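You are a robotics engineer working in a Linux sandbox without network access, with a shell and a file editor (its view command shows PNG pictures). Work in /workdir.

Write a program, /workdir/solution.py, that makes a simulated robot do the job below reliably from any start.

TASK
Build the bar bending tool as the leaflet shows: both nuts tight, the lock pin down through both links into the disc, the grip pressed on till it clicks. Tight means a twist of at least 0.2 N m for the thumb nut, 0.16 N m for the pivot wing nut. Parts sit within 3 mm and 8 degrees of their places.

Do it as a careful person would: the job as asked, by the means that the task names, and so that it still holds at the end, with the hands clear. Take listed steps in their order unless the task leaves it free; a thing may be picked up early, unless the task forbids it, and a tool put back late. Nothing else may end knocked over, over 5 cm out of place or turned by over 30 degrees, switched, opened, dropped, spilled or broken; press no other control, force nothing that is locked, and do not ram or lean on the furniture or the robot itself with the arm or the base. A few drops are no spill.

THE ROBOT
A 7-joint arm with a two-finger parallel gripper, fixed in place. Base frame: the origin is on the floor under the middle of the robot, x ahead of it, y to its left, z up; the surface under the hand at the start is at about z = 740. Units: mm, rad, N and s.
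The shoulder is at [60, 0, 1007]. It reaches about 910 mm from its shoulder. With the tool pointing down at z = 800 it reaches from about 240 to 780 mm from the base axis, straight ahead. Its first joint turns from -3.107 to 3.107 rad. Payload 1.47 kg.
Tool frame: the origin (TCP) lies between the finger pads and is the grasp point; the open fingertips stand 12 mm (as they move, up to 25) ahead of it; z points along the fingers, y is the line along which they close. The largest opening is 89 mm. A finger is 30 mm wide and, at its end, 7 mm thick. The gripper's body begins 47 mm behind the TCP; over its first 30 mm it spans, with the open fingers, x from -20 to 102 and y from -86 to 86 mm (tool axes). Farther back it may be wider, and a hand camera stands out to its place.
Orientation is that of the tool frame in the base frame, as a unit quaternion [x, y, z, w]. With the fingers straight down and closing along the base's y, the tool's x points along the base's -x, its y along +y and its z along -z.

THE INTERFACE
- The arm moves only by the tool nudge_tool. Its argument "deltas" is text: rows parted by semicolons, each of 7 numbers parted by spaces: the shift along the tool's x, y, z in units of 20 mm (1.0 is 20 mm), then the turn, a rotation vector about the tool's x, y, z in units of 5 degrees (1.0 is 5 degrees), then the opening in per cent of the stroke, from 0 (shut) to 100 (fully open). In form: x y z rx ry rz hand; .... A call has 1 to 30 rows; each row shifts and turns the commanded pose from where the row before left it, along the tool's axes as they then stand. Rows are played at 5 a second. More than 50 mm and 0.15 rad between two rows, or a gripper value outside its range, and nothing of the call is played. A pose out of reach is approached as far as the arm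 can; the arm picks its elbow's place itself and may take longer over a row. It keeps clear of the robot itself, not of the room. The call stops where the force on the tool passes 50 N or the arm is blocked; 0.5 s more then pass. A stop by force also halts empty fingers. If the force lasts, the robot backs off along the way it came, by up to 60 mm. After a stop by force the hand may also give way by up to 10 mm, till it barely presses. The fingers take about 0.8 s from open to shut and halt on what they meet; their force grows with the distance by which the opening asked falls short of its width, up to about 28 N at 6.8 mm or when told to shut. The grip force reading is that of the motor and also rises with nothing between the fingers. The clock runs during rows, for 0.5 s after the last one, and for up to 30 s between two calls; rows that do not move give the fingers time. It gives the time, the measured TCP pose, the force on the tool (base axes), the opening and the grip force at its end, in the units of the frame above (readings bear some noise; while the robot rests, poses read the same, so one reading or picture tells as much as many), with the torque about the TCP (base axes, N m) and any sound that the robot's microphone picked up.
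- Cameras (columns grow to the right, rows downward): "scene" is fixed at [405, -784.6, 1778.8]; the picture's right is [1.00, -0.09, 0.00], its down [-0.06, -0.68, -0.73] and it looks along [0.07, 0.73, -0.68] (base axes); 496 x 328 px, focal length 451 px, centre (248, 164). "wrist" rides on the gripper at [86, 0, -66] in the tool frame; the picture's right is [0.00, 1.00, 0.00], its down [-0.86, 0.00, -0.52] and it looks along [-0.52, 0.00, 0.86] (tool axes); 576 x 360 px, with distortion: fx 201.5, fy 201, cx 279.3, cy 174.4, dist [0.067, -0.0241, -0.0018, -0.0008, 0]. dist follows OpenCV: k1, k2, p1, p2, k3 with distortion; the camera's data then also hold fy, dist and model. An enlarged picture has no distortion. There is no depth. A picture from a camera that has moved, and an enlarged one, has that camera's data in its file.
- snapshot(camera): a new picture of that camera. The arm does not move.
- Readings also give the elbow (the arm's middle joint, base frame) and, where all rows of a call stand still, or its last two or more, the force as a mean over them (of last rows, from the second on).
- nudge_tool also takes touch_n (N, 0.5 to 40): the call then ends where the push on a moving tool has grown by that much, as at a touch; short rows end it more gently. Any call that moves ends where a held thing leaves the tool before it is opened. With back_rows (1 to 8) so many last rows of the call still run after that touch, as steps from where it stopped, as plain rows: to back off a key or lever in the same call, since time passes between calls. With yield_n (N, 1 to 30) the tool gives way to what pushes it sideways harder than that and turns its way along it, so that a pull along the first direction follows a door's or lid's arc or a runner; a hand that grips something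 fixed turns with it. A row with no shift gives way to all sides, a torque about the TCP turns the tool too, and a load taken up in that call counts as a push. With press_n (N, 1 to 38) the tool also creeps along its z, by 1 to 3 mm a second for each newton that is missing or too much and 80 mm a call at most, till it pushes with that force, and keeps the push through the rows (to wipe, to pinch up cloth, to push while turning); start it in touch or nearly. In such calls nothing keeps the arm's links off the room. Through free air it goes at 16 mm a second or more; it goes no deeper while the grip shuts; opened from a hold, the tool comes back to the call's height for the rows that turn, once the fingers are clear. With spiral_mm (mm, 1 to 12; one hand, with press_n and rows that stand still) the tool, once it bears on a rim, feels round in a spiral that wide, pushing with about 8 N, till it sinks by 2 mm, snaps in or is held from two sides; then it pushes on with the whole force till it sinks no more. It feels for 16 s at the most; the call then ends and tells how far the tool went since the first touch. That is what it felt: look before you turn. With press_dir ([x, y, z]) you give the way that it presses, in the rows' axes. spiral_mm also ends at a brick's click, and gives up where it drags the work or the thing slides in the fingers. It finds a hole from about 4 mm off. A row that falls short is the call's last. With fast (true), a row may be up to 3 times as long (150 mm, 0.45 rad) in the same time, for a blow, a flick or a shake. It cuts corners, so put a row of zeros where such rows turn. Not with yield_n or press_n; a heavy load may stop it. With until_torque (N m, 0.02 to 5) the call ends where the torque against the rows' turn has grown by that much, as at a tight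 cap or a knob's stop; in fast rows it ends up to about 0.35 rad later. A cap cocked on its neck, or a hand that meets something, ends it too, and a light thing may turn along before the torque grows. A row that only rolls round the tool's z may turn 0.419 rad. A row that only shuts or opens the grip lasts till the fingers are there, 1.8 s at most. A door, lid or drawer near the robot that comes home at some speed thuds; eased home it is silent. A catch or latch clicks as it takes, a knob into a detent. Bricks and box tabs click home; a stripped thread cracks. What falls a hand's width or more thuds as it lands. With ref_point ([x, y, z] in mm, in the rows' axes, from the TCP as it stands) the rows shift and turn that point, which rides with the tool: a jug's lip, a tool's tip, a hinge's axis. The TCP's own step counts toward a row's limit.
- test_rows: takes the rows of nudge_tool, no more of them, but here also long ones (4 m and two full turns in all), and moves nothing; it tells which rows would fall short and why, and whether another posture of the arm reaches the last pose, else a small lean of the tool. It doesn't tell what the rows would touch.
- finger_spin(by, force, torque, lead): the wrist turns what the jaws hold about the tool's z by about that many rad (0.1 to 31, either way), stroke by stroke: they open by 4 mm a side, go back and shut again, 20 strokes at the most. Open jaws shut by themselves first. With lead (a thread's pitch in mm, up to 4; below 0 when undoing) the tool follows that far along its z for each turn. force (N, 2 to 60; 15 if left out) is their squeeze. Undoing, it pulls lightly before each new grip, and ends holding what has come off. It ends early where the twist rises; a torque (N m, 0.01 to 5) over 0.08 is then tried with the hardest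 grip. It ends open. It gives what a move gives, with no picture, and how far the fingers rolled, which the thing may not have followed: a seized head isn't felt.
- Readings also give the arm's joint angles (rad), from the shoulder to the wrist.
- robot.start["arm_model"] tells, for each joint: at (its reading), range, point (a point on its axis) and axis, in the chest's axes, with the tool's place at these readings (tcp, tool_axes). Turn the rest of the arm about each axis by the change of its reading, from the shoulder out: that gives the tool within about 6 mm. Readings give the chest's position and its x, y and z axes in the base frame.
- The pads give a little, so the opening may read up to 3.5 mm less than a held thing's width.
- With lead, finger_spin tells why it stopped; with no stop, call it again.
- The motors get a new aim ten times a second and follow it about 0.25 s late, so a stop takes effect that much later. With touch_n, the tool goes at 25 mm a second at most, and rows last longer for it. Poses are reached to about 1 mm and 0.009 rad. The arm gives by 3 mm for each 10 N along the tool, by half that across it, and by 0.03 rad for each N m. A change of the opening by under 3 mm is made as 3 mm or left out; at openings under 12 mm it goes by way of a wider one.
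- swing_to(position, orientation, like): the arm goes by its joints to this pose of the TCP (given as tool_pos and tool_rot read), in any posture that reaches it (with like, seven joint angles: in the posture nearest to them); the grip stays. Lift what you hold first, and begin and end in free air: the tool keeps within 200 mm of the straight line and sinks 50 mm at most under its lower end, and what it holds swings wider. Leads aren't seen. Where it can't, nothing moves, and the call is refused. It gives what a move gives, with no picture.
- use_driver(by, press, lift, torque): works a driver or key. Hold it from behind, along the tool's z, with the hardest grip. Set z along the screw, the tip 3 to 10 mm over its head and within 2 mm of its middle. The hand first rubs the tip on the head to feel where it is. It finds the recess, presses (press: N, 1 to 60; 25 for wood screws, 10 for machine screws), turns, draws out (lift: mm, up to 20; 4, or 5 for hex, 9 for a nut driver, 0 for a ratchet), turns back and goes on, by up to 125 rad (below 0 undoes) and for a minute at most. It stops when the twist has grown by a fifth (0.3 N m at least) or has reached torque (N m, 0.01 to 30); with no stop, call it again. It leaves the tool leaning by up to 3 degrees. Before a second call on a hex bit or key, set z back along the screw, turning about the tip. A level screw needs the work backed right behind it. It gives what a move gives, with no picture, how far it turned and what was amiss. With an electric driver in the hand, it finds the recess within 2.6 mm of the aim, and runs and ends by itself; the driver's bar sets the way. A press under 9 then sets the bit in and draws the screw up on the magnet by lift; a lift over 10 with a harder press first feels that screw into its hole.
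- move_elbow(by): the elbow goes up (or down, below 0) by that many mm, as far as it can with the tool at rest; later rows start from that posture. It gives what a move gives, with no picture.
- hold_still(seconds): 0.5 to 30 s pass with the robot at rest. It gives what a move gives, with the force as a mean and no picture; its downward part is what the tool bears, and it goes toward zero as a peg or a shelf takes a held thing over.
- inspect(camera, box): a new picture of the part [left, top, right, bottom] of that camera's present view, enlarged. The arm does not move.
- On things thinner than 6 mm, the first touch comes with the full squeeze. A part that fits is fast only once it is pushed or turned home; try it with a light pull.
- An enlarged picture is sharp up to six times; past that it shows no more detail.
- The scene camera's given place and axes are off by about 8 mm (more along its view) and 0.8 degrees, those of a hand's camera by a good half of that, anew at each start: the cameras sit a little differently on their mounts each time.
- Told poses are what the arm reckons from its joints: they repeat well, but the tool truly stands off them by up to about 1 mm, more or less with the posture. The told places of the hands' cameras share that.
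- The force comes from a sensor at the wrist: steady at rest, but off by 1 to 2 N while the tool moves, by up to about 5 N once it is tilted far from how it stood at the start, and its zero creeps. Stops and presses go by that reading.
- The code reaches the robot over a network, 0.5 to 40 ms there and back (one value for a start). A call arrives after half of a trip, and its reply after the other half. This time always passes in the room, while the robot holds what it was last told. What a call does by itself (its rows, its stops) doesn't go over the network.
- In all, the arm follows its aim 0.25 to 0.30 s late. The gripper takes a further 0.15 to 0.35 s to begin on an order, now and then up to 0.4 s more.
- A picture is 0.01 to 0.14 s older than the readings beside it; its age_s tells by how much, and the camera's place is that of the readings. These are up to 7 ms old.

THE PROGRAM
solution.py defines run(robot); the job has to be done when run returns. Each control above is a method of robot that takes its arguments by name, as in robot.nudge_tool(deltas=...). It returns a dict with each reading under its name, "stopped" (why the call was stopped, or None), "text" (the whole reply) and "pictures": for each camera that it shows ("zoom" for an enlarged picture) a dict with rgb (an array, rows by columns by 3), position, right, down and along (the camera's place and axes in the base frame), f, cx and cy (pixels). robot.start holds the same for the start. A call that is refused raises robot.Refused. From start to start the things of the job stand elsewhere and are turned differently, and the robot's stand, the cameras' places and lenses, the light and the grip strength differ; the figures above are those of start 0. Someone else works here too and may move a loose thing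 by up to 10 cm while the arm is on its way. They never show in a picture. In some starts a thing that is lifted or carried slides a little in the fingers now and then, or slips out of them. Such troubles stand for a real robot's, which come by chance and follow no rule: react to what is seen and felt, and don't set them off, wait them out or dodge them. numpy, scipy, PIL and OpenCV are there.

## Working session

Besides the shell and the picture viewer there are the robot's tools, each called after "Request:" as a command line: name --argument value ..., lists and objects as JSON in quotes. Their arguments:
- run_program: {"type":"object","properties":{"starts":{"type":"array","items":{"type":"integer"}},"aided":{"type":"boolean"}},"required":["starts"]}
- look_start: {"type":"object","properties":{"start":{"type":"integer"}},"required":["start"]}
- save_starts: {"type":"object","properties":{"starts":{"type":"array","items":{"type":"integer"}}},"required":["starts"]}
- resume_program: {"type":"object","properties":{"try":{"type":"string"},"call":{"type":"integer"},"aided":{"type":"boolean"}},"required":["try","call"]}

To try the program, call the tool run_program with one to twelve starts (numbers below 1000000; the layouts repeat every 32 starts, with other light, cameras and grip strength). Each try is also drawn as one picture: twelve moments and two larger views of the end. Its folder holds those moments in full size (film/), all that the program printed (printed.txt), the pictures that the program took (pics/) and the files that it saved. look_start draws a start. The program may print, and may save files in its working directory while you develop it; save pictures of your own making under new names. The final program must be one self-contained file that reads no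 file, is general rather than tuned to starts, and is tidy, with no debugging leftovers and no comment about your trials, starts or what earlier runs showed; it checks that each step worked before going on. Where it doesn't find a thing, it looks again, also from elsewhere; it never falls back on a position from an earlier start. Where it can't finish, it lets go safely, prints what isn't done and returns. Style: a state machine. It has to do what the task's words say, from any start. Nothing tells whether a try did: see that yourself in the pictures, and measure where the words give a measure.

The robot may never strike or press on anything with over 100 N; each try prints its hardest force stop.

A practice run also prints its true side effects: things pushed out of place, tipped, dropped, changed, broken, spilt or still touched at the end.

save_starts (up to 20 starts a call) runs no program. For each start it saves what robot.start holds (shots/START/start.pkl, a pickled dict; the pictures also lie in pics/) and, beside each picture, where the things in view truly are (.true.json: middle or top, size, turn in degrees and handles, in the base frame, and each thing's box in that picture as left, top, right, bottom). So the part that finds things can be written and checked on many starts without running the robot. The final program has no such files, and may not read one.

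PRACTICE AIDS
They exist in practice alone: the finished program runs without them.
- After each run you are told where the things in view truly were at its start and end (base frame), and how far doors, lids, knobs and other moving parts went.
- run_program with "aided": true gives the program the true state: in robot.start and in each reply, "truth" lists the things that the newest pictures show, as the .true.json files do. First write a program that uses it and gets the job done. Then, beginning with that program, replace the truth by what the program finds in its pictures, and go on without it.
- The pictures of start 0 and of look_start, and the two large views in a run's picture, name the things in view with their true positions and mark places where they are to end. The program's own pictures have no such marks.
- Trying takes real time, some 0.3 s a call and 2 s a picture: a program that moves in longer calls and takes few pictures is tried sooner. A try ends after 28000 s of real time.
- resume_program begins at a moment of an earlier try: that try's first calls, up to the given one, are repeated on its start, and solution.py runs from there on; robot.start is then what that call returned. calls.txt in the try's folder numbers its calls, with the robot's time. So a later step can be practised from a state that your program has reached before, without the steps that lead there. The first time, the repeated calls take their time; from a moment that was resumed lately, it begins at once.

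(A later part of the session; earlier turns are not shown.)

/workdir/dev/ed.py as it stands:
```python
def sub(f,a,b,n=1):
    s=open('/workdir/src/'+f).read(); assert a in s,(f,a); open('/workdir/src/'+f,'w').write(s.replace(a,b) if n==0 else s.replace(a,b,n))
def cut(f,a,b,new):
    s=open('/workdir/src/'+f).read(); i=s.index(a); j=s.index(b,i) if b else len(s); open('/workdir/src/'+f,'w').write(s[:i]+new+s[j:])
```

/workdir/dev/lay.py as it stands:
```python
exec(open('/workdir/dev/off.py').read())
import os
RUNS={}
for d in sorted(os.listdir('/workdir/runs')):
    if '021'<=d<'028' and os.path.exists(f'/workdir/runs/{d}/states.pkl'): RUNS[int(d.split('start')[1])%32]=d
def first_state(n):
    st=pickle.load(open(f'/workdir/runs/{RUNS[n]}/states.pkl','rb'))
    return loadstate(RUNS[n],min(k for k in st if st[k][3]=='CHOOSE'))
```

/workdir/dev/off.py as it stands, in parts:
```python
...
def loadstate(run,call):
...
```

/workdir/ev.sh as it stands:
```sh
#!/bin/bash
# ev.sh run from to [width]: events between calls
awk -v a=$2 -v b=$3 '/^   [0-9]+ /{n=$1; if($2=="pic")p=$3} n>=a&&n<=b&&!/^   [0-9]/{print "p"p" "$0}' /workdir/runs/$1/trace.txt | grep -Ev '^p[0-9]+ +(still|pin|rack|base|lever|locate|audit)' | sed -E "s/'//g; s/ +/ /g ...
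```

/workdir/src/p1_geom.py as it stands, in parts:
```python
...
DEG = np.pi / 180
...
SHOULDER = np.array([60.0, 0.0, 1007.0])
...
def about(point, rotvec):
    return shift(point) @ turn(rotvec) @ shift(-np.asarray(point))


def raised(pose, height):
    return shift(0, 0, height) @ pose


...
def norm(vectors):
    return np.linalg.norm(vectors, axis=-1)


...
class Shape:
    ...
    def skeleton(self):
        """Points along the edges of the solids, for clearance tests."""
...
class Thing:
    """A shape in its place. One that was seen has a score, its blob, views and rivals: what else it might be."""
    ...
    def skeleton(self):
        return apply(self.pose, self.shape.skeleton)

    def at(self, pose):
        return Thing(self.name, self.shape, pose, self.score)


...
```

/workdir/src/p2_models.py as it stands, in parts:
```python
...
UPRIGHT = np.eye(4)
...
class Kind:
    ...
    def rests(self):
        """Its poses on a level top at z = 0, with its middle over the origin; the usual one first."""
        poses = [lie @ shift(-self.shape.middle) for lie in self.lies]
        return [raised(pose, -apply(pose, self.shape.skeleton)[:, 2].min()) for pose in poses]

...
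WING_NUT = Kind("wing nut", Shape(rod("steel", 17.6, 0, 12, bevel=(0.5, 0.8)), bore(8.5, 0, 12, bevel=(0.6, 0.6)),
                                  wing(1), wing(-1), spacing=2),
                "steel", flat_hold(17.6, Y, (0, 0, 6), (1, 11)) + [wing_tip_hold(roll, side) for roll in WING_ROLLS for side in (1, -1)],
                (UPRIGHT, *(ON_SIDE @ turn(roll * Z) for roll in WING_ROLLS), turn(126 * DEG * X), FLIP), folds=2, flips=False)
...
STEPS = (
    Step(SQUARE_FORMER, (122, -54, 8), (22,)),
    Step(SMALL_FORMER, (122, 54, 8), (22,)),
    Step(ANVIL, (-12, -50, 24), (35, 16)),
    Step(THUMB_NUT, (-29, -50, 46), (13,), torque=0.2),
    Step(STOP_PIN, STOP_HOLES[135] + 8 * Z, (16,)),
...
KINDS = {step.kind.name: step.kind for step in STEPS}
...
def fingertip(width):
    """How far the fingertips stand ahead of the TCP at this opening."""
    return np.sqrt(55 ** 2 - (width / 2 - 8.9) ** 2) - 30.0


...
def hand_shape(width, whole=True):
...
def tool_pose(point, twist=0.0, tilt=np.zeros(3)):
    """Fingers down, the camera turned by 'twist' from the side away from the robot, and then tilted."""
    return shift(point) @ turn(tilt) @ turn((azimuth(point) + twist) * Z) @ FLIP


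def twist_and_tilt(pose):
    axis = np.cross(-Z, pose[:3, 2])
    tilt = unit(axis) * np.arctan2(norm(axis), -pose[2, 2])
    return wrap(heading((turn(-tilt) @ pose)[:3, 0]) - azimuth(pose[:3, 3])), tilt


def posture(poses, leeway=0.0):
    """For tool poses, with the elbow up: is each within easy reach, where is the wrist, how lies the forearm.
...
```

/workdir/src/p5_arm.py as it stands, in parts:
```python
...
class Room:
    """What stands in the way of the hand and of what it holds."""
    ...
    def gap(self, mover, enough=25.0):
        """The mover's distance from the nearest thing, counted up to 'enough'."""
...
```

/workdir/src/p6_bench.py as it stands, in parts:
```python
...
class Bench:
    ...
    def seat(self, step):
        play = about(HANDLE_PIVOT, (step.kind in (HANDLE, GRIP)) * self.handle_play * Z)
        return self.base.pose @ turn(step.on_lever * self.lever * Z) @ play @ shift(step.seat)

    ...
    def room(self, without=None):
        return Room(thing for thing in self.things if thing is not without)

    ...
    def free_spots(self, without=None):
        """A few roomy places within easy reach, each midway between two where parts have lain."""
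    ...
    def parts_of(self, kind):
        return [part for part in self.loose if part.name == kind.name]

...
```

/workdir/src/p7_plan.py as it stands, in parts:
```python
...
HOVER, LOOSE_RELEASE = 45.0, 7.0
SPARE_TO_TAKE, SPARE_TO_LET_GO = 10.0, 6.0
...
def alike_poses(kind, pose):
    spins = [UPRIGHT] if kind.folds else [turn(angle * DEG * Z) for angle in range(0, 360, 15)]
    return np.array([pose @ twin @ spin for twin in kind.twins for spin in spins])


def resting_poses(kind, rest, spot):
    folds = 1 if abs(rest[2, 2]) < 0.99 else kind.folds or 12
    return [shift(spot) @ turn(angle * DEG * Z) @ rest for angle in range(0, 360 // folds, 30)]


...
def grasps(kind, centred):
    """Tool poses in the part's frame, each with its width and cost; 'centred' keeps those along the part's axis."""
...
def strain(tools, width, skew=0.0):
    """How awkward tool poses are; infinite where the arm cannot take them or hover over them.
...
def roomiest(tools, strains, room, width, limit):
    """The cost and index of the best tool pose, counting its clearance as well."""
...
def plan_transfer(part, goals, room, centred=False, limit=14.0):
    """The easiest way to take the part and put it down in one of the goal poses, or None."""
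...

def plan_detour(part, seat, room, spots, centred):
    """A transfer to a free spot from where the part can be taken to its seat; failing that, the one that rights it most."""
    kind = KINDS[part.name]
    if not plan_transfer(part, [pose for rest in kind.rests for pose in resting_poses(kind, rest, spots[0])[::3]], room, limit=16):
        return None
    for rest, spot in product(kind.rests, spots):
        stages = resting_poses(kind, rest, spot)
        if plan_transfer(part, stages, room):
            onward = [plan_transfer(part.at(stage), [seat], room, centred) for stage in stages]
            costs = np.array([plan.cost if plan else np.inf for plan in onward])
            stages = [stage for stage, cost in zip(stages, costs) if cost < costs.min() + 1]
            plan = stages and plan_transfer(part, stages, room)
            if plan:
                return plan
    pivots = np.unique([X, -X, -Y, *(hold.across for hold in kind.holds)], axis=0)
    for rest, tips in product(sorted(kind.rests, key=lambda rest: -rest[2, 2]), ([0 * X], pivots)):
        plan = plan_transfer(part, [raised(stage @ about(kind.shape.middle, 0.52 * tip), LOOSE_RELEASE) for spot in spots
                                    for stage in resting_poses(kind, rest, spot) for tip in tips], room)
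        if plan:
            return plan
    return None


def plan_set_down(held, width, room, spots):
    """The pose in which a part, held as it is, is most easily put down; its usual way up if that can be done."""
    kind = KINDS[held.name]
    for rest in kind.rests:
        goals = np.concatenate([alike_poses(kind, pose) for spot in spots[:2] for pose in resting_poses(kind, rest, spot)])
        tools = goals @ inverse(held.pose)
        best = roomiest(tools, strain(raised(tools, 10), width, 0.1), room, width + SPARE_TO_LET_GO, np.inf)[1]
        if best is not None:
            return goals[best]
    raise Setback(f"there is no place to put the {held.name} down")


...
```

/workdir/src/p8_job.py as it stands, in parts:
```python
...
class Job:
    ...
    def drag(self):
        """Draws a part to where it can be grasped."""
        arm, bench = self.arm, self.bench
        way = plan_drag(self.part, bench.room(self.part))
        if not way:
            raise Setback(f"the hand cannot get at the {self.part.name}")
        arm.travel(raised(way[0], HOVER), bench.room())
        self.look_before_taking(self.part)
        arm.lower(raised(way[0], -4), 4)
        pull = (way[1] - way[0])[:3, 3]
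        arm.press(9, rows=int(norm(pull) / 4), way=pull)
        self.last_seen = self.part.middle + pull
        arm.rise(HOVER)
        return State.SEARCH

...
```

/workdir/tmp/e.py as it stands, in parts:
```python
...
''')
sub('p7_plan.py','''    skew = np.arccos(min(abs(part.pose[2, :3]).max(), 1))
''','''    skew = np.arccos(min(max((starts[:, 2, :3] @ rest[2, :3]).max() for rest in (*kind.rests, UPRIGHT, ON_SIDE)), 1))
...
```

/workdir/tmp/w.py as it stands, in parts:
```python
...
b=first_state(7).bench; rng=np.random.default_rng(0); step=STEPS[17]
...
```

```bash
cd /workdir && ./ev.sh 029_start7 60 240 130
```

```text
p41 seen [759 278 753] [grip/0/-126 0.85, grip/0/54 0.72, large former/0/144 0.22, large former/0/-36 0.22]
CHOOSE@64;p43 seen [691 317 751] [wing nut/1/0 0.69, wing nut/1/0 0.69, wing nut/1/0 0.66, wing nut/1/0 0.64];p43 second 0.69;p43 plan False 2.51 [ 6 0 26] [ 0 0 -1.];TAKE@66;p44 hover 0.69 [0.03 0.03 0 ];p45 in hand 0.71 [ 1.11 0.05 -0.81] [0.01 0.25 0.04];PUT_ASIDE@72;p46 in hand 0.75 [-0.07 -0.61 -0.4 ] [-0.02 0.24 0 ];SEARCH@78;p48 seen [ 37 499 751] [wing nut/1/0 0.69, wing nut/-1/0 0.61, wing nut/1/0 0.46, wing nut/-1/-17 0.44]
CHOOSE@81;p49 seen [ 37 499 751] [wing nut/1/0 0.73, wing nut/1/0 0.49, wing nut/1/0 0.43, wing nut/-1/0 0.39];p49 second 0.73;p49 plan True 0.62 [ 0 0 26] [ 0 0 -1.];TAKE@83;p50 hover 0.62 [-0.64 -0.01 0 ];p51 in hand 0.72 [ 0.37 -0.46 -0.84] [-0.01 0.39 -0.04];ALIGN@89;SEARCH@93;p53 seen [112 476 750] [wing nut/0/-96 0.58, wing nut/0/-94 0.37, wing nut/0/-94 0.35, wing nut/0/-97 0.35]
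CHOOSE@96;p54 seen [112 475 750] [wing nut/0/-95 0.51, wing nut/0/-96 0.44, wing nut/0/-97 0.41, wing nut/0/-96 0.40];p54 made out wing nut 0.58 [112.17 475.26 748.38] [-0.34 0.94 -0 ];p54 second 0.58;p54 plan False 2.12 [ 5.56 -15.27 22 ] [-0.34 0.94 -0 ];TAKE@98;p55 hover 0.63 [-0.36 -0.23 0 ];p56 in hand 0.68 [ 0.64 -0.17 -0.78] [-0.04 0.38 0.16];PUT_ASIDE@104;p57 in hand 0.71 [ 0.16 0.23 -0.09] [0.03 0.07 0.1 ];SEARCH@109;p59 seen [ 37 500 750] [wing nut/0/-90 0.59, wing nut/0/-91 0.57, wing nut/0/-89 0.48, wing nut/0/-90 0.46]
CHOOSE@112;p60 seen [ 37 500 750] [wing nut/0/-90 0.60, wing nut/0/-90 0.58, wing nut/0/-88 0.46, wing nut/0/-89 0.46];p60 second 0.60;p60 plan False 1.00 [ 5.3 -14.57 16 ] [-0.34 0.94 -0 ];TAKE@114;p61 hover 0.60 [-0.27 0.39 0 ];p62 in hand 0.71 [ 0.09 -0.06 0.02] [ 0.05 0.34 -0.02];PUT_ASIDE@120;p63 in hand 0.73 [0.22 0.07 0.09] [ 0.04 -0.01 0.02];SEARCH@125;p65 seen [ 37 499 750] [wing nut/0/-90 0.58, wing nut/0/-90 0.53, wing nut/0/-89 0.53, wing nut/0/-92 0.45]
CHOOSE@128;p66 seen [ 37 498 750] [wing nut/0/-89 0.58, wing nut/0/-88 0.44, wing nut/0/-88 0.44, wing nut/0/-90 0.44];p66 second 0.58;p66 plan False 1.00 [ 5.3 -14.57 16 ] [-0.34 0.94 -0 ];TAKE@130;p67 hover 0.62 [-0.11 0.57 0 ];p68 in hand 0.70 [ 0.24 -0.42 -0.07] [-0.05 0.27 0.16];PUT_ASIDE@136;p69 in hand 0.72 [ 0.03 -0.32 -0 ] [-0.02 0.28 0.12];SEARCH@141;p71 seen [ 38 498 750] [wing nut/0/-90 0.60, wing nut/0/-89 0.49, wing nut/0/-90 0.47, wing nut/0/-91 0.47]
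CHOOSE@144;p72 seen [ 37 498 750] [wing nut/0/-90 0.60, wing nut/0/-89 0.46, wing nut/0/-91 0.44, wing nut/0/-91 0.44];p72 second 0.60;p72 plan False 1.00 [ 5.3 -14.57 16 ] [-0.34 0.94 -0 ];TAKE@146;p73 hover 0.64 [-0.32 0.67 0 ];p74 in hand 0.70 [ 0.34 -0.38 0.08] [-0.05 0.36 0.16];PUT_ASIDE@152;p75 in hand 0.73 [ 0.11 -0.19 -0.11] [-0.01 0.09 0.13];SEARCH@157;p77 seen [ 37 499 750] [wing nut/0/-90 0.59, wing nut/0/-89 0.53, wing nut/0/-89 0.47, wing nut/0/-92 0.44]
CHOOSE@160;p78 seen [ 36 499 750] [wing nut/0/-90 0.60, wing nut/0/-90 0.47, wing nut/0/-90 0.47, wing nut/0/-89 0.45];p78 second 0.60;p78 plan False;DRAG@162;p79 hover 0.61 [0.59 0.03 0 ];SEARCH@168;p81 seen [ 22 497 750] [wing nut/0/-90 0.54, wing nut/0/-90 0.53, wing nut/0/-90 0.40, small former/1/0 0.22]
CHOOSE@171;p82 seen [ 22 498 750] [wing nut/0/-91 0.56, wing nut/0/-91 0.48, wing nut/0/-95 0.38, small former/1/0 0.22];p82 second 0.56;p82 plan False 1.00 [ 5.3 14.57 16 ] [-0.34 -0.94 -0 ];TAKE@173;p83 hover 0.66 [-0.2 0.11 0 ];p84 in hand 0.68 [ 0.01 0.15 -0.49] [-0.19 0.02 0.16];PUT_ASIDE@179;p85 in hand 0.69 [ 0.16 0.22 -0.18] [-0.16 -0.1 0.12];SEARCH@184;p87 seen [ 31 497 750] [wing nut/0/-91 0.58, wing nut/0/-91 0.51, wing nut/0/-90 0.48, wing nut/-1/-90 0.35]
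CHOOSE@187;p88 seen [ 30 497 750] [wing nut/0/-90 0.57, wing nut/0/-90 0.51, wing nut/0/-90 0.49, wing nut/-1/-84 0.26];p88 second 0.57;p88 plan False 1.00 [ 5.3 14.57 16 ] [-0.34 -0.94 -0 ];TAKE@189;p89 hover 0.68 [-0.15 0.56 0 ];p90 in hand 0.71 [0.15 0.16 0.14] [ 0 0.46 -0.11];PUT_ASIDE@195;p91 in hand 0.71 [0.27 0.22 0.28] [-0.03 0.16 -0.07];SEARCH@200;p93 seen [ 30 497 750] [wing nut/0/-90 0.57, wing nut/0/-90 0.50, wing nut/0/-90 0.45, wing nut/0/-88 0.45]
CHOOSE@203;p94 seen [ 30 496 750] [wing nut/0/-90 0.57, wing nut/0/-89 0.49, wing nut/0/-90 0.49, wing nut/0/-91 0.46];p94 second 0.57;p94 plan False 1.00 [ 5.3 14.57 16 ] [-0.34 -0.94 -0 ];TAKE@205;p95 hover 0.68 [-0.03 0.27 0 ];p96 in hand 0.71 [ 0.22 -0.09 0.07] [-0.02 0.51 -0.08];PUT_ASIDE@211;p97 in hand 0.70 [0.32 0.09 0.13] [-0.02 0.08 -0.09];SEARCH@216;p99 seen [ 31 496 750] [wing nut/0/-90 0.57, wing nut/0/-90 0.51, wing nut/0/-90 0.46, wing nut/-1/-85 0.34]
CHOOSE@219;p100 seen [ 30 496 750] [wing nut/0/-90 0.58, wing nut/0/-89 0.49, wing nut/0/-91 0.47, wing nut/-1/-86 0.27];p100 second 0.58;p100 plan False 1.00 [ 5.3 14.57 16 ] [-0.34 -0.94 -0 ];TAKE@221;p101 hover 0.67 [0.13 0.38 0 ];p102 in hand 0.71 [0.37 0.6 0.12] [ 0.05 0.57 -0.14];PUT_ASIDE@227;p103 in hand 0.71 [-0.04 0.01 0 ] [ 0.01 0.06 -0.13];SEARCH@232;p105 seen [ 31 495 750] [wing nut/0/-90 0.56, wing nut/0/-90 0.49, wing nut/0/-90 0.45, wing nut/-1/-85 0.35]
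CHOOSE@235;p106 seen [ 31 496 750] [wing nut/0/-90 0.60, wing nut/0/-92 0.46, wing nut/0/-92 0.44, wing nut/-1/-88 0.32];p106 second 0.60;p106 !! CHOOSE the wing nut cannot be grasped as its seat needs
RECOVER@237;REVIEW@238
CHOOSE@240;
```

```bash
cd /workdir && cat dev/off.py dev/show2.py tmp/w.py; grep -h "left the tool\|slipped out" runs/02[2-8]*/trace.txt | grep '^!!' | sort | uniq -c
```

```text
"""offline helpers"""
import pickle, glob, sys, json, numpy as np, cv2, time
sys.path.insert(0,'/workdir/dev')
from util import sheet
for f in sorted(glob.glob('/workdir/src/p*.py')): exec(compile(open(f).read(),f,'exec'),globals())
np.set_printoptions(precision=2,suppress=True,linewidth=200)
def dbg(*a): print(*[f'{x:.2f}' if isinstance(x,(float,np.floating)) else x for x in a])
def loadrun(run):
    d=glob.glob(f'/workdir/runs/{run}')[0]
    start,log=pickle.load(open(d+'/log.pkl','rb'))
    pics=[None]; last=start
    files=sorted([f for f in glob.glob(d+'/pics/*.png') if not f.split('/')[-1].startswith('000_')],key=lambda f:int(f.split('/')[-1].split('_')[0]))
    files=files[len(files)-sum(len(r['pictures']) for _,_,r in log if not isinstance(r,str)):]
    for i,(name,k,r) in enumerate(log):
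        if isinstance(r,str): continue
        if 'tool_pos' in r: last=r
        for cam,p in r['pictures'].items():
            p=dict(p); p['file']=files[len(pics)-1]; p['last']=last; p['call']=i+1; p['truth']=r.get('truth'); p['camera']=k.get('camera')
            pics.append(p)
    return start,log,pics
def rgb(p): return cv2.imread(p['file'])[...,::-1].copy()
def toolpose(r): return shift(r['tool_pos'])@turn(Rotation.from_quat(r['tool_rot']).as_rotvec())
def view(p,corr=np.eye(4)):
    r=p['last']
    v=View({**p,'rgb':rgb(p)},corr,[Thing('fingers',hand_shape(round(r['width']),False),toolpose(r))]); v.tool=toolpose(r)
    return v
def overlay(v,things,others=(),up=1,im=None,col=(0,255,0)):
    im=cv2.resize(v.rgb,None,fx=up,fy=up,interpolation=cv2.INTER_CUBIC) if im is None else im
    for t in things:
        tr=Trace(v,t,[o for o in others if o is not t])
        for u in tr.pixels(t.pose)*up:
            x,y=int(u[0]),int(u[1])
            if 0<=x<im.shape[1] and 0<=y<im.shape[0]: im[y,x]=col
    return im
PAL={'red':(255,0,0),'brass':(255,200,0),'green':(0,200,0),'blue':(0,80,255),'black':(0,0,0),'steel':(255,255,255)}
def paint(v):
    m=colour_masks(v); im=v.rgb.copy()
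    for k,c in PAL.items(): im[m[k]]=c
    return im
def loadworld(run):
    things,corr=pickle.load(open(f'/workdir/runs/{run}/world.pkl','rb'))
    shapes={**{k:v.shape for k,v in KINDS.items()},'base':BASE,'rack':RACK,'leaflet':LEAFLET,'wall':WALL}
    return [Thing(n,shapes[n],p,s) for n,p,s in things],corr
def loadstate(run,call):
    src=open('/workdir/dev/tail.py').read(); g=globals(); exec(src[src.index('_SH='):src.index('def dbg')],g)
    st=pickle.load(open(f'/workdir/runs/{run}/states.pkl','rb')); saved=st[max(k for k in st if k<=call)]
    job=Job.__new__(Job); job.arm=Arm.__new__(Arm); job.bench=Bench(job.arm)
    for o,d in zip((job,job.arm,job.bench),saved):
        for k,v in d.items():
            if v: setattr(o,k,g['_unplain'](v))
    if hasattr(job.bench,'built'): job.bench.done=list(STEPS[:job.bench.built])
    return job
"""show2.py run:n,n run:n ... -> tmp/a.png (3 per row)"""
exec(open('/workdir/dev/off.py').read())
ims=[]
for a in sys.argv[1:]:
    run,ns=a.split(':'); start,log,pics=loadrun(run)
    for n in ns.split(','):
        im=cv2.resize(rgb(pics[int(n)]),(384,240),interpolation=cv2.INTER_AREA); cv2.putText(im,run[-2:]+':'+n,(4,16),0,.5,(255,255,0),1); ims.append(im)
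while len(ims)%3 and len(ims)>3: ims.append(0*ims[0])
cv2.imwrite('/workdir/tmp/a.png',np.vstack([np.hstack(ims[i:i+3]) for i in range(0,len(ims),3)])[...,::-1])
exec(open('/workdir/dev/lay.py').read())
def desc(plan):
    t0,t1=[p@plan.grasp for p in (plan.part.pose,plan.goal)]
    low=t0[2,3]+fingertip(plan.width)*t0[2,2]-abs(t0[2,:2])@(15,plan.width/2)-740
    return 'c%.1f w%.0f %.0f/%.0f skew%.2f low%.1f z%.1f'%(plan.cost,plan.width,norm(twist_and_tilt(t0)[1])/DEG,norm(twist_and_tilt(t1)[1])/DEG,t0[2,1],low,plan.goal[2,2])
print(WING_NUT.shape.skeleton.max(0))
b=first_state(7).bench; rng=np.random.default_rng(0); step=STEPS[17]
for rest in step.kind.rests[1:]:
    T=time.time(); part=Thing(step.kind.name,step.kind.shape,shift(b.free_spots()[rng.integers(4)])@turn(rng.uniform(0,6.3)*Z)@rest); out=[]
    for _ in range(4):
        plan=plan_transfer(part,[b.seat(step)],b.room(),True)
        if plan: out.append('OK'); break
        plan=plan_detour(part,b.seat(step),b.room(),b.free_spots(),True)
        if not plan: out.append('DRAG'); break
        out.append(desc(plan)); part=part.at(plan.goal)
    print('%.1f'%rest[2,2],' > '.join(out),'%.0fs'%(time.time()-T),flush=True)
      1 !! ALIGN the hand did not get to its place (stopped in row 4: the held thing left the tool)
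      2 !! ALIGN the hand did not get to its place (stopped in row 5: the held thing left the tool)
      1 !! ALIGN the hand did not get to its place (stopped in row 6: the held thing left the tool)
      1 !! ALIGN the hand did not get to its place (stopped in row 7: the held thing left the tool)
      4 !! ALIGN the hand did not get to its place (stopped in row 9: the held thing left the tool)
      1 !! PUT_ASIDE the hand did not get to its place (stopped in row 16: the held thing left the tool)
      2 !! PUT_ASIDE the hand did not get to its place (stopped in row 7: the held thing left the tool)
      1 !! PUT_ASIDE the wing nut slipped out of the fingers
      1 !! TAKE the anvil block slipped out of the fingers
      2 !! TAKE the lever link slipped out of the fingers
      1 !! TAKE the plain stop pin slipped out of the fingers
      1 !! TAKE the stop roller slipped out of the fingers
      1 !! TAKE the thrust washer slipped out of the fingers
```

```bash
cd /workdir && cat > tmp/w2.py <<'E'
exec(open('/workdir/dev/off.py').read())
def desc(plan):
    t0,t1=[p@plan.grasp for p in (plan.part.pose,plan.goal)]
    low=t0[2,3]+fingertip(plan.width)*t0[2,2]-abs(t0[2,:2])@(15,plan.width/2)-740
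    return 'c%.1f w%.0f %.0f/%.0f skew%.2f low%.1f z%.1f'%(plan.cost,plan.width,norm(twist_and_tilt(t0)[1])/DEG,norm(twist_and_tilt(t1)[1])/DEG,t0[2,1],low,plan.goal[2,2])
for run,c in (('029_start7',114),('029_start1',324),('029_start2',431),('029_start8',446),('029_start11',445)):
    j=loadstate(run,c); b=j.bench; part=b.parts_of(WING_NUT)[0]; room=b.room(part); spots=b.free_spots(part)
    print(run,part.pose[2],part.middle)
    for r in WING_NUT.rests:
        p=plan_transfer(part,resting_poses(WING_NUT,r,spots[0]),room); print('  ',r[2],p and desc(p))
E
python3 tmp/w2.py; python3 dev/show2.py 029_start7:60,61 029_start1:140 029_start2:187 029_start8:186 029_start11:177
```

```text
029_start7 [ -0.34   0.94   0.   749.5 ] [ 36.51 500.27 749.5 ]
   [0. 0. 1. 0.] None
   [0.   1.   0.   8.63] None
   [0.34 0.94 0.   9.5 ] None
   [-0.34  0.94  0.    9.5 ] c1.0 w42 0/0 skew-0.00 low1.4 z0.0
   [ 0.    0.81 -0.59 14.6 ] None
   [ 0.    0.   -1.   21.74] None
029_start1 [  0.34   0.94   0.   749.5 ] [484.76  12.94 749.5 ]
   [0. 0. 1. 0.] None
   [0.   1.   0.   8.63] None
   [0.34 0.94 0.   9.5 ] c1.0 w42 0/0 skew0.00 low1.4 z0.0
   [-0.34  0.94  0.    9.5 ] None
   [ 0.    0.81 -0.59 14.6 ] None
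   [ 0.    0.   -1.   21.74] None
029_start2 [  0.34   0.94   0.   749.5 ] [666.7   60.25 749.5 ]
   [0. 0. 1. 0.] None
   [0.   1.   0.   8.63] None
   [0.34 0.94 0.   9.5 ] c1.0 w42 0/0 skew0.00 low1.4 z0.0
   [-0.34  0.94  0.    9.5 ] None
   [ 0.    0.81 -0.59 14.6 ] None
   [ 0.    0.   -1.   21.74] None
029_start8 [ -0.34   0.94   0.   749.5 ] [410.78 250.48 749.5 ]
   [0. 0. 1. 0.] None
   [0.   1.   0.   8.63] None
   [0.34 0.94 0.   9.5 ] None
   [-0.34  0.94  0.    9.5 ] c1.0 w42 0/0 skew-0.00 low1.4 z0.0
   [ 0.    0.81 -0.59 14.6 ] None
   [ 0.    0.   -1.   21.74] None
029_start11 [ -0.34   0.94   0.   749.5 ] [535.03 296.06 749.5 ]
   [0. 0. 1. 0.] None
   [0.   1.   0.   8.63] None
   [0.34 0.94 0.   9.5 ] None
   [-0.34  0.94  0.    9.5 ] c1.0 w42 0/0 skew-0.00 low1.4 z0.0
   [ 0.    0.81 -0.59 14.6 ] None
   [ 0.    0.   -1.   21.74] None
```

View /workdir/tmp/a.png

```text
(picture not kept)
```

```bash
cd /workdir && python3 tmp/w.py; cat > tmp/w3.py <<'E'
exec(open('/workdir/dev/off.py').read())
j=loadstate('029_start1',324); b=j.bench; part=b.parts_of(WING_NUT)[0]; room=b.room(part)
for g,w,c in grasps(WING_NUT,False):
    t=part.pose@g
    if abs(t[2,1])<0.4 and -t[2,2]>0.45 and w>40:
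        low=t[2,3]+fingertip(w)*t[2,2]-abs(t[2,:2])@(15,w/2+12)-740
        if low>-2: print(w,'tilt %.0f'%(np.arccos(-t[2,2])/DEG),'up-tilt %.0f'%(np.arccos(-g[2,2])/DEG),'skew %.2f'%t[2,1],'low %.1f'%low,'c%.1f'%c)
E
python3 tmp/w3.py | sort | uniq | head -60
```

```text
[21.6   8.63 21.74]
0.0 c8.4 w42 30/60 skew0.00 low1.0 z1.0 > OK 11s
0.0 c6.2 w42 0/60 skew-0.00 low1.4 z0.9 > OK 9s
0.0 c5.8 w42 0/60 skew0.00 low1.4 z0.9 > OK 9s
-0.6 c3.8 w42 6/30 skew0.00 low0.7 z0.0 > c1.0 w42 0/0 skew0.00 low12.7 z0.0 > c1.0 w42 0/0 skew0.00 low12.7 z0.0 > c1.0 w42 0/0 skew0.00 low12.7 z0.0 75s
-1.0 c6.3 w42 0/60 skew0.00 low1.3 z-0.5 > c7.8 w42 30/60 skew0.00 low3.1 z0.9 > OK 31s
42 tilt 0 up-tilt 90 skew -0.00 low -0.1 c1.0
42 tilt 0 up-tilt 90 skew -0.00 low -0.1 c1.7
42 tilt 0 up-tilt 90 skew -0.00 low -0.1 c2.8
42 tilt 0 up-tilt 90 skew -0.00 low -0.9 c1.0
42 tilt 0 up-tilt 90 skew -0.00 low -0.9 c1.7
42 tilt 0 up-tilt 90 skew -0.00 low -0.9 c2.8
42 tilt 0 up-tilt 90 skew -0.00 low -1.6 c1.1
42 tilt 0 up-tilt 90 skew -0.00 low -1.6 c1.7
42 tilt 0 up-tilt 90 skew -0.00 low -1.6 c2.8
42 tilt 0 up-tilt 90 skew -0.00 low 0.6 c1.0
42 tilt 0 up-tilt 90 skew -0.00 low 0.6 c1.7
42 tilt 0 up-tilt 90 skew -0.00 low 0.6 c2.8
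42 tilt 0 up-tilt 90 skew -0.00 low 1.4 c1.0
42 tilt 0 up-tilt 90 skew -0.00 low 1.4 c1.7
42 tilt 0 up-tilt 90 skew -0.00 low 1.4 c2.8
42 tilt 0 up-tilt 90 skew -0.00 low 2.1 c1.0
42 tilt 0 up-tilt 90 skew -0.00 low 2.1 c1.7
42 tilt 0 up-tilt 90 skew -0.00 low 2.1 c2.8
42 tilt 0 up-tilt 90 skew -0.00 low 2.9 c1.0
42 tilt 0 up-tilt 90 skew -0.00 low 2.9 c1.7
42 tilt 0 up-tilt 90 skew -0.00 low 2.9 c2.8
42 tilt 0 up-tilt 90 skew 0.00 low -0.1 c1.0
42 tilt 0 up-tilt 90 skew 0.00 low -0.1 c1.7
42 tilt 0 up-tilt 90 skew 0.00 low -0.1 c2.8
42 tilt 0 up-tilt 90 skew 0.00 low -0.9 c1.0
42 tilt 0 up-tilt 90 skew 0.00 low -0.9 c1.7
42 tilt 0 up-tilt 90 skew 0.00 low -0.9 c2.8
42 tilt 0 up-tilt 90 skew 0.00 low -1.6 c1.1
42 tilt 0 up-tilt 90 skew 0.00 low -1.6 c1.7
42 tilt 0 up-tilt 90 skew 0.00 low -1.6 c2.8
42 tilt 0 up-tilt 90 skew 0.00 low 0.6 c1.0
42 tilt 0 up-tilt 90 skew 0.00 low 0.6 c1.7
42 tilt 0 up-tilt 90 skew 0.00 low 0.6 c2.8
42 tilt 0 up-tilt 90 skew 0.00 low 1.4 c1.0
42 tilt 0 up-tilt 90 skew 0.00 low 1.4 c1.7
42 tilt 0 up-tilt 90 skew 0.00 low 1.4 c2.8
42 tilt 0 up-tilt 90 skew 0.00 low 2.1 c1.0
42 tilt 0 up-tilt 90 skew 0.00 low 2.1 c1.7
42 tilt 0 up-tilt 90 skew 0.00 low 2.1 c2.8
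42 tilt 0 up-tilt 90 skew 0.00 low 2.9 c1.0
42 tilt 0 up-tilt 90 skew 0.00 low 2.9 c1.7
42 tilt 0 up-tilt 90 skew 0.00 low 2.9 c2.8
42 tilt 15 up-tilt 105 skew -0.00 low -0.1 c2.8
42 tilt 15 up-tilt 105 skew -0.00 low -0.7 c1.7
42 tilt 15 up-tilt 105 skew -0.00 low -0.9 c2.8
42 tilt 15 up-tilt 105 skew -0.00 low -1.4 c1.7
42 tilt 15 up-tilt 105 skew -0.00 low -1.5 c1.0
42 tilt 15 up-tilt 105 skew -0.00 low -1.6 c2.8
42 tilt 15 up-tilt 105 skew -0.00 low 0.0 c1.7
42 tilt 15 up-tilt 105 skew -0.00 low 0.6 c2.8
42 tilt 15 up-tilt 105 skew -0.00 low 1.3 c2.8
42 tilt 15 up-tilt 105 skew 0.00 low -0.1 c2.8
42 tilt 15 up-tilt 105 skew 0.00 low -0.7 c1.7
42 tilt 15 up-tilt 105 skew 0.00 low -0.9 c2.8
42 tilt 15 up-tilt 105 skew 0.00 low -1.4 c1.7
42 tilt 15 up-tilt 105 skew 0.00 low -1.5 c1.0
42 tilt 15 up-tilt 105 skew 0.00 low -1.6 c2.8
42 tilt 15 up-tilt 105 skew 0.00 low 0.0 c1.7
42 tilt 15 up-tilt 105 skew 0.00 low 0.6 c2.8
42 tilt 15 up-tilt 105 skew 0.00 low 1.3 c2.8
```

```bash
cd /workdir && cat > tmp/w3.py <<'E'
exec(open('/workdir/tmp/w2.py').read().split('for run,c')[0])
j=loadstate('029_start1',324); b=j.bench; part=b.parts_of(WING_NUT)[0]; room=b.room(part); spots=b.free_spots(part)
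print(np.array(spots))
p=plan_detour(part,b.seat(STEPS[17]),room,spots,True); print(desc(p))
kind=WING_NUT
pivots = np.unique([X, -X, -Y, *(hold.across for hold in kind.holds)], axis=0); print(pivots)
for tip in pivots:
    p=plan_transfer(part, [raised(stage @ about(kind.shape.middle, 0.52 * tip), LOOSE_RELEASE) for spot in spots for stage in resting_poses(kind, kind.rests[0], spot)], room)
    print(tip,p and desc(p))
E
python3 tmp/w3.py; ./ev.sh 029_start1 143 260 90 | cut -c1-600
```

```text
[[490.3    7.7  740.  ]
 [281.35 439.59 740.  ]
 [357.1  589.38 740.  ]
 [580.12  17.87 740.  ]]
c1.0 w42 0/0 skew0.00 low1.4 z0.0
[[-1.   -0.   -0.  ]
 [-0.94 -0.34 -0.  ]
 [-0.94  0.34 -0.  ]
 [-0.   -1.   -0.  ]
 [ 0.    1.    0.  ]
 [ 0.94 -0.34  0.  ]
 [ 0.94  0.34  0.  ]
 [ 1.    0.    0.  ]]
[-1. -0. -0.] None
[-0.94 -0.34 -0.  ] None
[-0.94  0.34 -0.  ] None
[-0. -1. -0.] None
[0. 1. 0.] None
[ 0.94 -0.34  0.  ] None
[0.94 0.34 0.  ] None
[1. 0. 0.] None
p73 in hand 0.66 [ 0.17 -0 -0.43] [-0.03 0.93 0.03];ALIGN@143;p73 !! RESULT ok wing nut setbacks 0 detours 2;SEARCH@148;p75 seen [321 146 750] [wing nut/0/155 0.57, wing nut/0/155 0.50, wing nut/0/154 0.45, win
CHOOSE@151;p76 seen [321 146 750] [wing nut/0/154 0.59, wing nut/0/155 0.58, wing nut/0/154 0.47, win;p76 second 0.59;p76 plan False 1.05 [ 5.3 -14.57 16 ] [-0.34 0.94 -0 ];TAKE@154;p77 hover 0.66 [ 0.02 -0.27 0 ];p78 in hand 0.75 [0.42 0.06 0.02] [-0.01 0.63 0.1 ];PUT_ASIDE@160;p79 in hand 0.74 [-0.11 0.19 -0.39] [ 0 -0.2 0.04];SEARCH@165;p81 seen [334 155 750] [wing nut/0/-150 0.53, wing nut/0/-150 0.51, wing nut/0/-151 0.49, 
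CHOOSE@168;p82 seen [334 155 750] [wing nut/0/-150 0.58, wing nut/0/-149 0.58, wing nut/0/-151 0.46, ;p82 second 0.58;p82 plan False 1.00 [ 5.3 -14.57 16 ] [-0.34 0.94 -0 ];TAKE@171;p83 hover 0.68 [0.03 0.7 0 ];p84 in hand 0.72 [ 0.25 0.09 -0.18] [ 0.08 0.27 -0.08];PUT_ASIDE@177;p85 in hand 0.74 [ 0.4 -0.1 -0.13] [ 0.04 0.15 -0.06];SEARCH@182;p87 seen [328 149 750] [wing nut/0/-150 0.55, wing nut/0/-144 0.47, wing nut/0/-145 0.46, 
CHOOSE@185;p88 seen [327 150 750] [wing nut/0/-150 0.58, wing nut/0/-150 0.45, wing nut/0/-146 0.42, ;p88 second 0.58;p88 plan False 1.00 [ 5.3 -14.57 16 ] [-0.34 0.94 -0 ];TAKE@187;p89 hover 0.68 [0.37 0.42 0 ];p90 in hand 0.74 [0.58 0.29 0 ] [ 0.06 0.43 -0.05];PUT_ASIDE@193;p91 in hand 0.73 [ 0.05 -0.55 -0.56] [ 0.03 0.14 -0.08];SEARCH@198;p93 seen [324 146 750] [wing nut/0/-150 0.54, wing nut/0/-145 0.48, wing nut/0/-146 0.48, 
CHOOSE@201;p94 seen [324 146 750] [wing nut/0/-150 0.54, wing nut/0/-150 0.45, wing nut/0/-150 0.45, ;p94 second 0.54;p94 plan False 1.00 [ 5.3 -14.57 16 ] [-0.34 0.94 -0 ];TAKE@204;p95 hover 0.68 [0.29 0.52 0 ];p95 !! TAKE the wing nut slipped out of the fingers
RECOVER@209;REVIEW@211;SEARCH@213;p98 seen [312 143 748] [wing nut/-1/-138 0.62, square former/1/0 0.25, square former/0/66 
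CHOOSE@216;p99 seen [312 143 748] [wing nut/-1/-138 0.61, square former/1/0 0.19, square former/1/0 0;p99 second 0.61;p99 plan False 3.38 [ 0 18.92 5.57] [ 0 -0.71 0.71];TAKE@218;p100 hover 0.69 [-0.18 0.38 0 ];p101 in hand 0.72 [ 1.38 1.14 -0.69] [ 0.12 -0.07 0.02];PUT_ASIDE@224;p102 in hand 0.70 [ 0.48 -0.02 -0.38] [ 0.08 -0.75 -0.09];REVIEW@229;SEARCH@231;p105 seen [317 143 748] [wing nut/-1/-157 0.33, square former/1/0 0.26, square former/1/0 ;p107 made out wing nut 0.49 [330.36 249.12 747.37] [0.39 0.92 0.07];p108 made out wing nut 0.69 [314.08 142.33 748.04] [-0.01 0.8 -0.59];p109 seen [
CHOOSE@240;p110 seen [314 143 749] [wing nut/-1/-150 0.75];p110 made out wing nut 0.69 [314.17 142.63 749.15] [-0.02 0.81 -0.59];p110 second 0.69;p110 plan False 3.39 [ 0 18.39 6.1 ] [ 0 -0.71 0.71];TAKE@242;p111 hover 0.70 [0.32 0.47 0 ];p112 in hand 0.83 [ 0.55 0.22 -0.03] [-0.06 -0.51 0.09];PUT_ASIDE@248;p113 in hand 0.83 [ 0.26 -0.04 -0.03] [-0.05 0.1 0.05];REVIEW@253;SEARCH@255;p116 seen [492 9 748] [wing nut/-1/-179 0.57, wing nut/0/178 0.34, square former/1/0 0.25,
CHOOSE@258;p117 seen [492 9 748] [wing nut/-1/-180 0.58, wing nut/0/176 0.27, square former/1/0 0.20,;p117 second 0.58;p117 plan False 3.20 [ 0 11.82 -3.53] [ 0 -0.87 0.5 ];TAKE@260;
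```

```bash
cd /workdir && cat dev/lay.py; cat > tmp/w3.py <<'E'
exec(open('/workdir/dev/lay.py').read())
exec(open('/workdir/tmp/w2.py').read().split('for run,c')[0].split('\n',1)[1])
kind=WING_NUT
for b in (first_state(7).bench, loadstate('029_start7',114).bench):
    part=b.parts_of(WING_NUT)[0]; room=b.room(part); spots=b.free_spots(part)
    print(np.array(spots), norm((np.array(spots)-SHOULDER)[:,:2]))
for r in range(380,800,30):
    print(r,[int(posture(np.array([tool_pose(np.array([60+r,0,z]),0,t*DEG*np.cross(X,Z)) for z in (765,825)]))[0].all()) for t in (30,45,52,60,-30,-45,-60)],
      [int(posture(np.array([tool_pose(np.array([60+r,0,z]),np.pi/2,t*DEG*X) for z in (765,825)]))[0].all()) for t in (30,45,52,60)])
E
python3 tmp/w3.py
```

```text
exec(open('/workdir/dev/off.py').read())
import os
RUNS={}
for d in sorted(os.listdir('/workdir/runs')):
    if '021'<=d<'028' and os.path.exists(f'/workdir/runs/{d}/states.pkl'): RUNS[int(d.split('start')[1])%32]=d
def first_state(n):
    st=pickle.load(open(f'/workdir/runs/{RUNS[n]}/states.pkl','rb'))
    return loadstate(RUNS[n],min(k for k in st if st[k][3]=='CHOOSE'))
[[ 36.64 500.75 740.  ]
 [117.55 601.83 740.  ]
 [137.5  363.52 740.  ]
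 [517.28 106.08 740.  ]] [501.29 604.57 371.69 469.42]
[[ 36.84 499.66 740.  ]
 [106.22 588.88 740.  ]
 [137.33 363.59 740.  ]
 [517.38 105.8  740.  ]] [500.2  590.69 371.72 469.46]
380 [0, 0, 0, 0, 1, 1, 1] [1, 1, 0, 0]
410 [0, 0, 0, 0, 1, 1, 1] [1, 1, 1, 0]
440 [0, 0, 0, 0, 1, 1, 1] [1, 1, 1, 1]
470 [0, 0, 0, 0, 1, 1, 0] [1, 1, 1, 1]
500 [0, 0, 0, 0, 1, 1, 0] [1, 1, 1, 1]
530 [0, 0, 0, 0, 1, 0, 0] [1, 1, 1, 1]
560 [0, 0, 0, 0, 1, 0, 0] [1, 1, 1, 1]
590 [0, 0, 0, 0, 0, 0, 0] [1, 1, 1, 1]
620 [0, 0, 0, 0, 0, 0, 0] [1, 1, 1, 1]
650 [0, 0, 0, 0, 0, 0, 0] [1, 1, 1, 1]
680 [0, 0, 0, 0, 0, 0, 0] [1, 1, 0, 0]
710 [0, 0, 0, 0, 0, 0, 0] [0, 0, 0, 0]
740 [0, 0, 0, 0, 0, 0, 0] [0, 0, 0, 0]
770 [0, 0, 0, 0, 0, 0, 0] [0, 0, 0, 0]
```

```bash
cd /workdir && cat > tmp/w3.py <<'E'
exec(open('/workdir/dev/lay.py').read())
exec(open('/workdir/tmp/w2.py').read().split('for run,c')[0].split('\n',1)[1])
kind=WING_NUT
b=loadstate('029_start7',114).bench
part=b.parts_of(WING_NUT)[0]; room=b.room(part); spots=b.free_spots(part)
print(part.pose)
tip=np.array([0.94,0.34,0])
goals=[raised(stage @ about(kind.shape.middle, 0.52 * s*tip), LOOSE_RELEASE) for spot in spots for stage in resting_poses(kind, kind.rests[0], spot) for s in (1,-1)]
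starts, ends = alike_poses(kind, part.pose), np.concatenate([alike_poses(kind, goal) for goal in goals])
itself = Room([part.at(UPRIGHT)])
for grasp,width,cost in grasps(kind,False):
    tk=strain(starts@grasp,width,0)
    if tk.min()<np.inf:
        pt=strain(ends@grasp,width)
        if pt.min()<np.inf:
            print(width,'%.1f %.1f %.1f'%(cost,tk.min(),pt.min()),itself.gap(Thing("hand", hand_shape(round(width + SPARE_TO_TAKE)), grasp), 4),roomiest(starts@grasp,tk,room,width+10,99),roomiest(ends@grasp,pt,room,width+6,99))
E
python3 tmp/w3.py | head -20
```

```text
[[  0.94   0.34   0.    36.49]
 [  0.     0.    -1.   511.14]
 [ -0.34   0.94   0.   749.5 ]
 [  0.     0.     0.     1.  ]]
42 1.0 0.0 5.5 4.0 (np.float64(3.1771648156819765e-07), np.int64(0)) (99, None)
42 1.0 0.0 5.5 4.0 (np.float64(3.1771648156819765e-07), np.int64(0)) (99, None)
42 1.0 0.0 5.5 4.0 (np.float64(3.1771648156819765e-07), np.int64(0)) (99, None)
42 1.0 0.0 5.5 4.0 (np.float64(3.1771648156819765e-07), np.int64(0)) (99, None)
42 1.7 0.0 5.5 4.0 (np.float64(3.3059404969115747e-07), np.int64(0)) (99, None)
42 1.7 0.0 5.5 4.0 (np.float64(3.3059404969115747e-07), np.int64(0)) (99, None)
42 1.7 0.0 5.5 4.0 (np.float64(3.3059404969115747e-07), np.int64(0)) (99, None)
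42 1.7 0.0 5.5 4.0 (np.float64(3.3059404969115747e-07), np.int64(0)) (99, None)
42 1.7 0.0 5.5 4.0 (np.float64(3.055946258267994e-07), np.int64(0)) (99, None)
42 2.8 0.0 5.5 4.0 (np.float64(3.4194377440677215e-07), np.int64(0)) (99, None)
42 2.8 0.0 5.5 4.0 (np.float64(3.4194377440677215e-07), np.int64(0)) (99, None)
42 2.8 0.0 5.5 4.0 (np.float64(3.4194377440677215e-07), np.int64(0)) (99, None)
42 2.8 0.0 5.5 4.0 (np.float64(3.4194377440677215e-07), np.int64(0)) (99, None)
42 1.0 0.0 5.5 4.0 (np.float64(2.5811183701485163e-07), np.int64(1)) (99, None)
42 1.0 0.0 5.5 4.0 (np.float64(2.5811183701485163e-07), np.int64(1)) (99, None)
42 1.0 0.0 5.5 4.0 (np.float64(2.5811183701485163e-07), np.int64(1)) (99, None)
```

```bash
cd /workdir && python3 tmp/w3.py | sed 's/np\.[a-z0-9]*//g' | awk '{print $1,$2,$3,$4,$5,$(NF-2),$(NF-1),$NF}' | sort | uniq -c
```

```text
      4 42 1.0 0.0 5.5 4.0 (0)) (99, None)
      4 42 1.0 0.0 5.5 4.0 (1)) (99, None)
      5 42 1.7 0.0 5.5 4.0 (0)) (99, None)
      5 42 1.7 0.0 5.5 4.0 (1)) (99, None)
      4 42 2.8 0.0 5.5 4.0 (0)) (99, None)
      4 42 2.8 0.0 5.5 4.0 (1)) (99, None)
      1 [ -0.34 0.94 0. 749.5 0. 749.5 ]
      1 [ 0. 0. -1. 511.14] 0. -1. 511.14]
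      1 [ 0. 0. 0. 1. 0. 1. ]]
      1 [[ 0.94 0.34 0. 36.49] 0.34 0. 36.49]
```

```bash
cd /workdir && grep -n "passed\|force on the tool [^c]" runs/029_start[12]/trace.txt | cut -c1-330; grep -B7 "passed\|force on the tool [^c]" runs/029_start1/trace.txt | cut -c1-200 | head -12; cat dev/ed.py
```

```text
runs/029_start1/trace.txt:615:   318 t678.1 nudge_ n20 {press_n: 9} p[493.9,13.2,782.0] F[-0.2,0.7,2.7] T[0.01,0.1,-0.03] w0.0/20.5 j7 1.602 stops so far: 1,the hardest at 72 N | stopped in row 4: the force on the tool passed its limit at 72 N (the readings are from after the stop); the commanded pose is now the measured one
runs/029_start2/trace.txt:639:   356 t654.7 nudge_ n20 {press_n: 9} p[675.1,69.7,782.9] F[-1.0,0.1,1.3] T[0.01,-0.06,-0.01] w0.0/21.7 j7 1.367 stops so far: 1,the hardest at 50 N | stopped in row 7: the force on the tool passed its limit at 50 N (the readings are from after the stop); the commanded pose is now the measured one
second 0.54
plan False
== DRAG 17 wing nut @314
   315 t672.9 nudge_ n8  p[493.1,4.7,831.5] F[0.9,0.4,-0.4] T[-0.03,0.14,-0.01] w0.0/19.7 j7 1.571 
   316 pic 139
hover 0.70 [-0.31  0.02  0.  ]
   317 t676.9 nudge_ n16 {touch_n: 4} p[493.6,4.5,786.5] F[0.3,0.4,-0.3] T[-0.04,0.06,-0.01] w0.0/20.8 j7 1.583 stopped in row 16 TOUCH
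   318 t678.1 nudge_ n20 {press_n: 9} p[493.9,13.2,782.0] F[-0.2,0.7,2.7] T[0.01,0.1,-0.03] w0.0/20.5 j7 1.602 stops so far: 1,the hardest at 72 N | stopped in row 4: the force on the tool passed its 
def sub(f,a,b,n=1):
    s=open('/workdir/src/'+f).read(); assert a in s,(f,a); open('/workdir/src/'+f,'w').write(s.replace(a,b) if n==0 else s.replace(a,b,n))
def cut(f,a,b,new):
    s=open('/workdir/src/'+f).read(); i=s.index(a); j=s.index(b,i) if b else len(s); open('/workdir/src/'+f,'w').write(s[:i]+new+s[j:])
```

```bash
cd /workdir && cp -r src tmp/src_029 && python3 - <<'E'
exec(open('dev/ed.py').read())
cut('p7_plan.py','def plan_detour','def plan_set_down','''def plan_staging(part, room, spots, plan_onward):
    """A transfer to a free spot from where an onward transfer can be planned, or None."""
    kind = KINDS[part.name]
    for rest, spot in product(kind.rests, spots):
        stages = resting_poses(kind, rest, spot)
        if plan_transfer(part, stages, room):
            costs = np.array([plan.cost if plan else np.inf for plan in (plan_onward(part.at(stage)) for stage in stages)])
            stages = [stage for stage, cost in zip(stages, costs) if cost < costs.min() + 1]
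            plan = stages and plan_transfer(part, stages, room)
            if plan:
                return plan
    return None


def plan_righting(part, room, spots):
    """A transfer that leaves a part more upright, or None; it is let go just over the bench, and tipped if need be."""
    kind = KINDS[part.name]
    least = alike_poses(kind, part.pose)[:, 2, 2].max() + 0.2
    pivots = np.unique([X, -X, -Y, *(hold.across for hold in kind.holds)], axis=0)
    for rest, tips in product(sorted(kind.rests, key=lambda rest: -rest[2, 2]), ([0 * X], pivots)):
        goals = [raised(stage @ about(kind.shape.middle, 0.52 * tip), LOOSE_RELEASE)
                 for spot in spots for stage in resting_poses(kind, rest, spot) for tip in tips]
        goals = [goal for goal in goals if min(goal[2, 2], rest[2, 2]) > least]
        plan = goals and plan_transfer(part, goals, room)
        if plan:
            return plan
    return None


def plan_detour(part, seat, room, spots, centred):
    """A transfer that brings a part nearer to where it can be taken to its seat, or None."""
    kind = KINDS[part.name]
    if not plan_transfer(part, [pose for rest in kind.rests for pose in resting_poses(kind, rest, spots[0])[::3]], room, limit=16):
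        return None
    return (plan_staging(part, room, spots, lambda staged: plan_transfer(staged, [seat], room, centred))
            or plan_righting(part, room, spots)
            or plan_staging(part, room, spots, lambda staged: plan_righting(staged, room, spots)))


''')
sub('p8_job.py','rows=int(norm(pull) / 4)','rows=int(norm(pull) / 2.7)')
E
cat > tmp/w2.py <<'E'
exec(open('/workdir/dev/off.py').read())
def desc(plan):
    t0,t1=[p@plan.grasp for p in (plan.part.pose,plan.goal)]
    return 'c%.1f w%.0f %.0f/%.0f z%.1f'%(plan.cost,plan.width,norm(twist_and_tilt(t0)[1])/DEG,norm(twist_and_tilt(t1)[1])/DEG,plan.goal[2,2])
run,c=sys.argv[1],int(sys.argv[2])
b=loadstate(run,c).bench; part=b.parts_of(WING_NUT)[0]; room=b.room(part); spots=b.free_spots(part); step=STEPS[17]; out=[]; T=time.time()
for _ in range(5):
    if plan_transfer(part,[b.seat(step)],room,True): out.append('OK'); break
    plan=plan_detour(part,b.seat(step),room,spots,True)
    if not plan: out.append('DRAG'); break
    out.append(desc(plan)); part=part.at(plan.goal); part=part.at(raised(part.pose,740-part.skeleton[:,2].min()))
print(run,' > '.join(out),'%.0fs'%(time.time()-T))
E
nproc; for a in "029_start7 114" "029_start1 324" "029_start2 431" "029_start8 446" "029_start11 445" "029_start1 242" "029_start1 218"; do python3 tmp/w2.py $a & done; wait
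```

```text
2
029_start11 c6.2 w42 0/60 z0.9 > c3.1 w42 15/15 z1.0 > OK 56s
029_start1 c1.0 w42 0/0 z0.0 > c6.2 w42 0/60 z0.9 > c3.2 w42 15/15 z1.0 > OK 138s
029_start2 c1.0 w42 0/0 z0.0 > c6.2 w42 0/60 z0.9 > c3.1 w42 15/15 z1.0 > OK 139s
029_start7 c1.0 w42 0/0 z0.0 > c6.3 w42 0/60 z0.9 > c3.2 w42 15/15 z1.0 > OK 143s
029_start8 c1.0 w42 0/0 z0.0 > c6.2 w42 0/60 z0.9 > c5.3 w42 15/45 z1.0 > OK 144s
029_start1 c2.9 w42 9/9 z-0.6 > c3.8 w42 6/30 z0.0 > c1.0 w42 0/0 z0.0 > c6.2 w42 0/60 z0.9 > c3.2 w42 15/15 z1.0 199s
029_start1 c3.0 w42 9/9 z-0.6 > c3.8 w42 6/30 z0.0 > c1.0 w42 0/0 z0.0 > c6.2 w42 0/60 z0.9 > c3.2 w42 15/15 z1.0 200s
```

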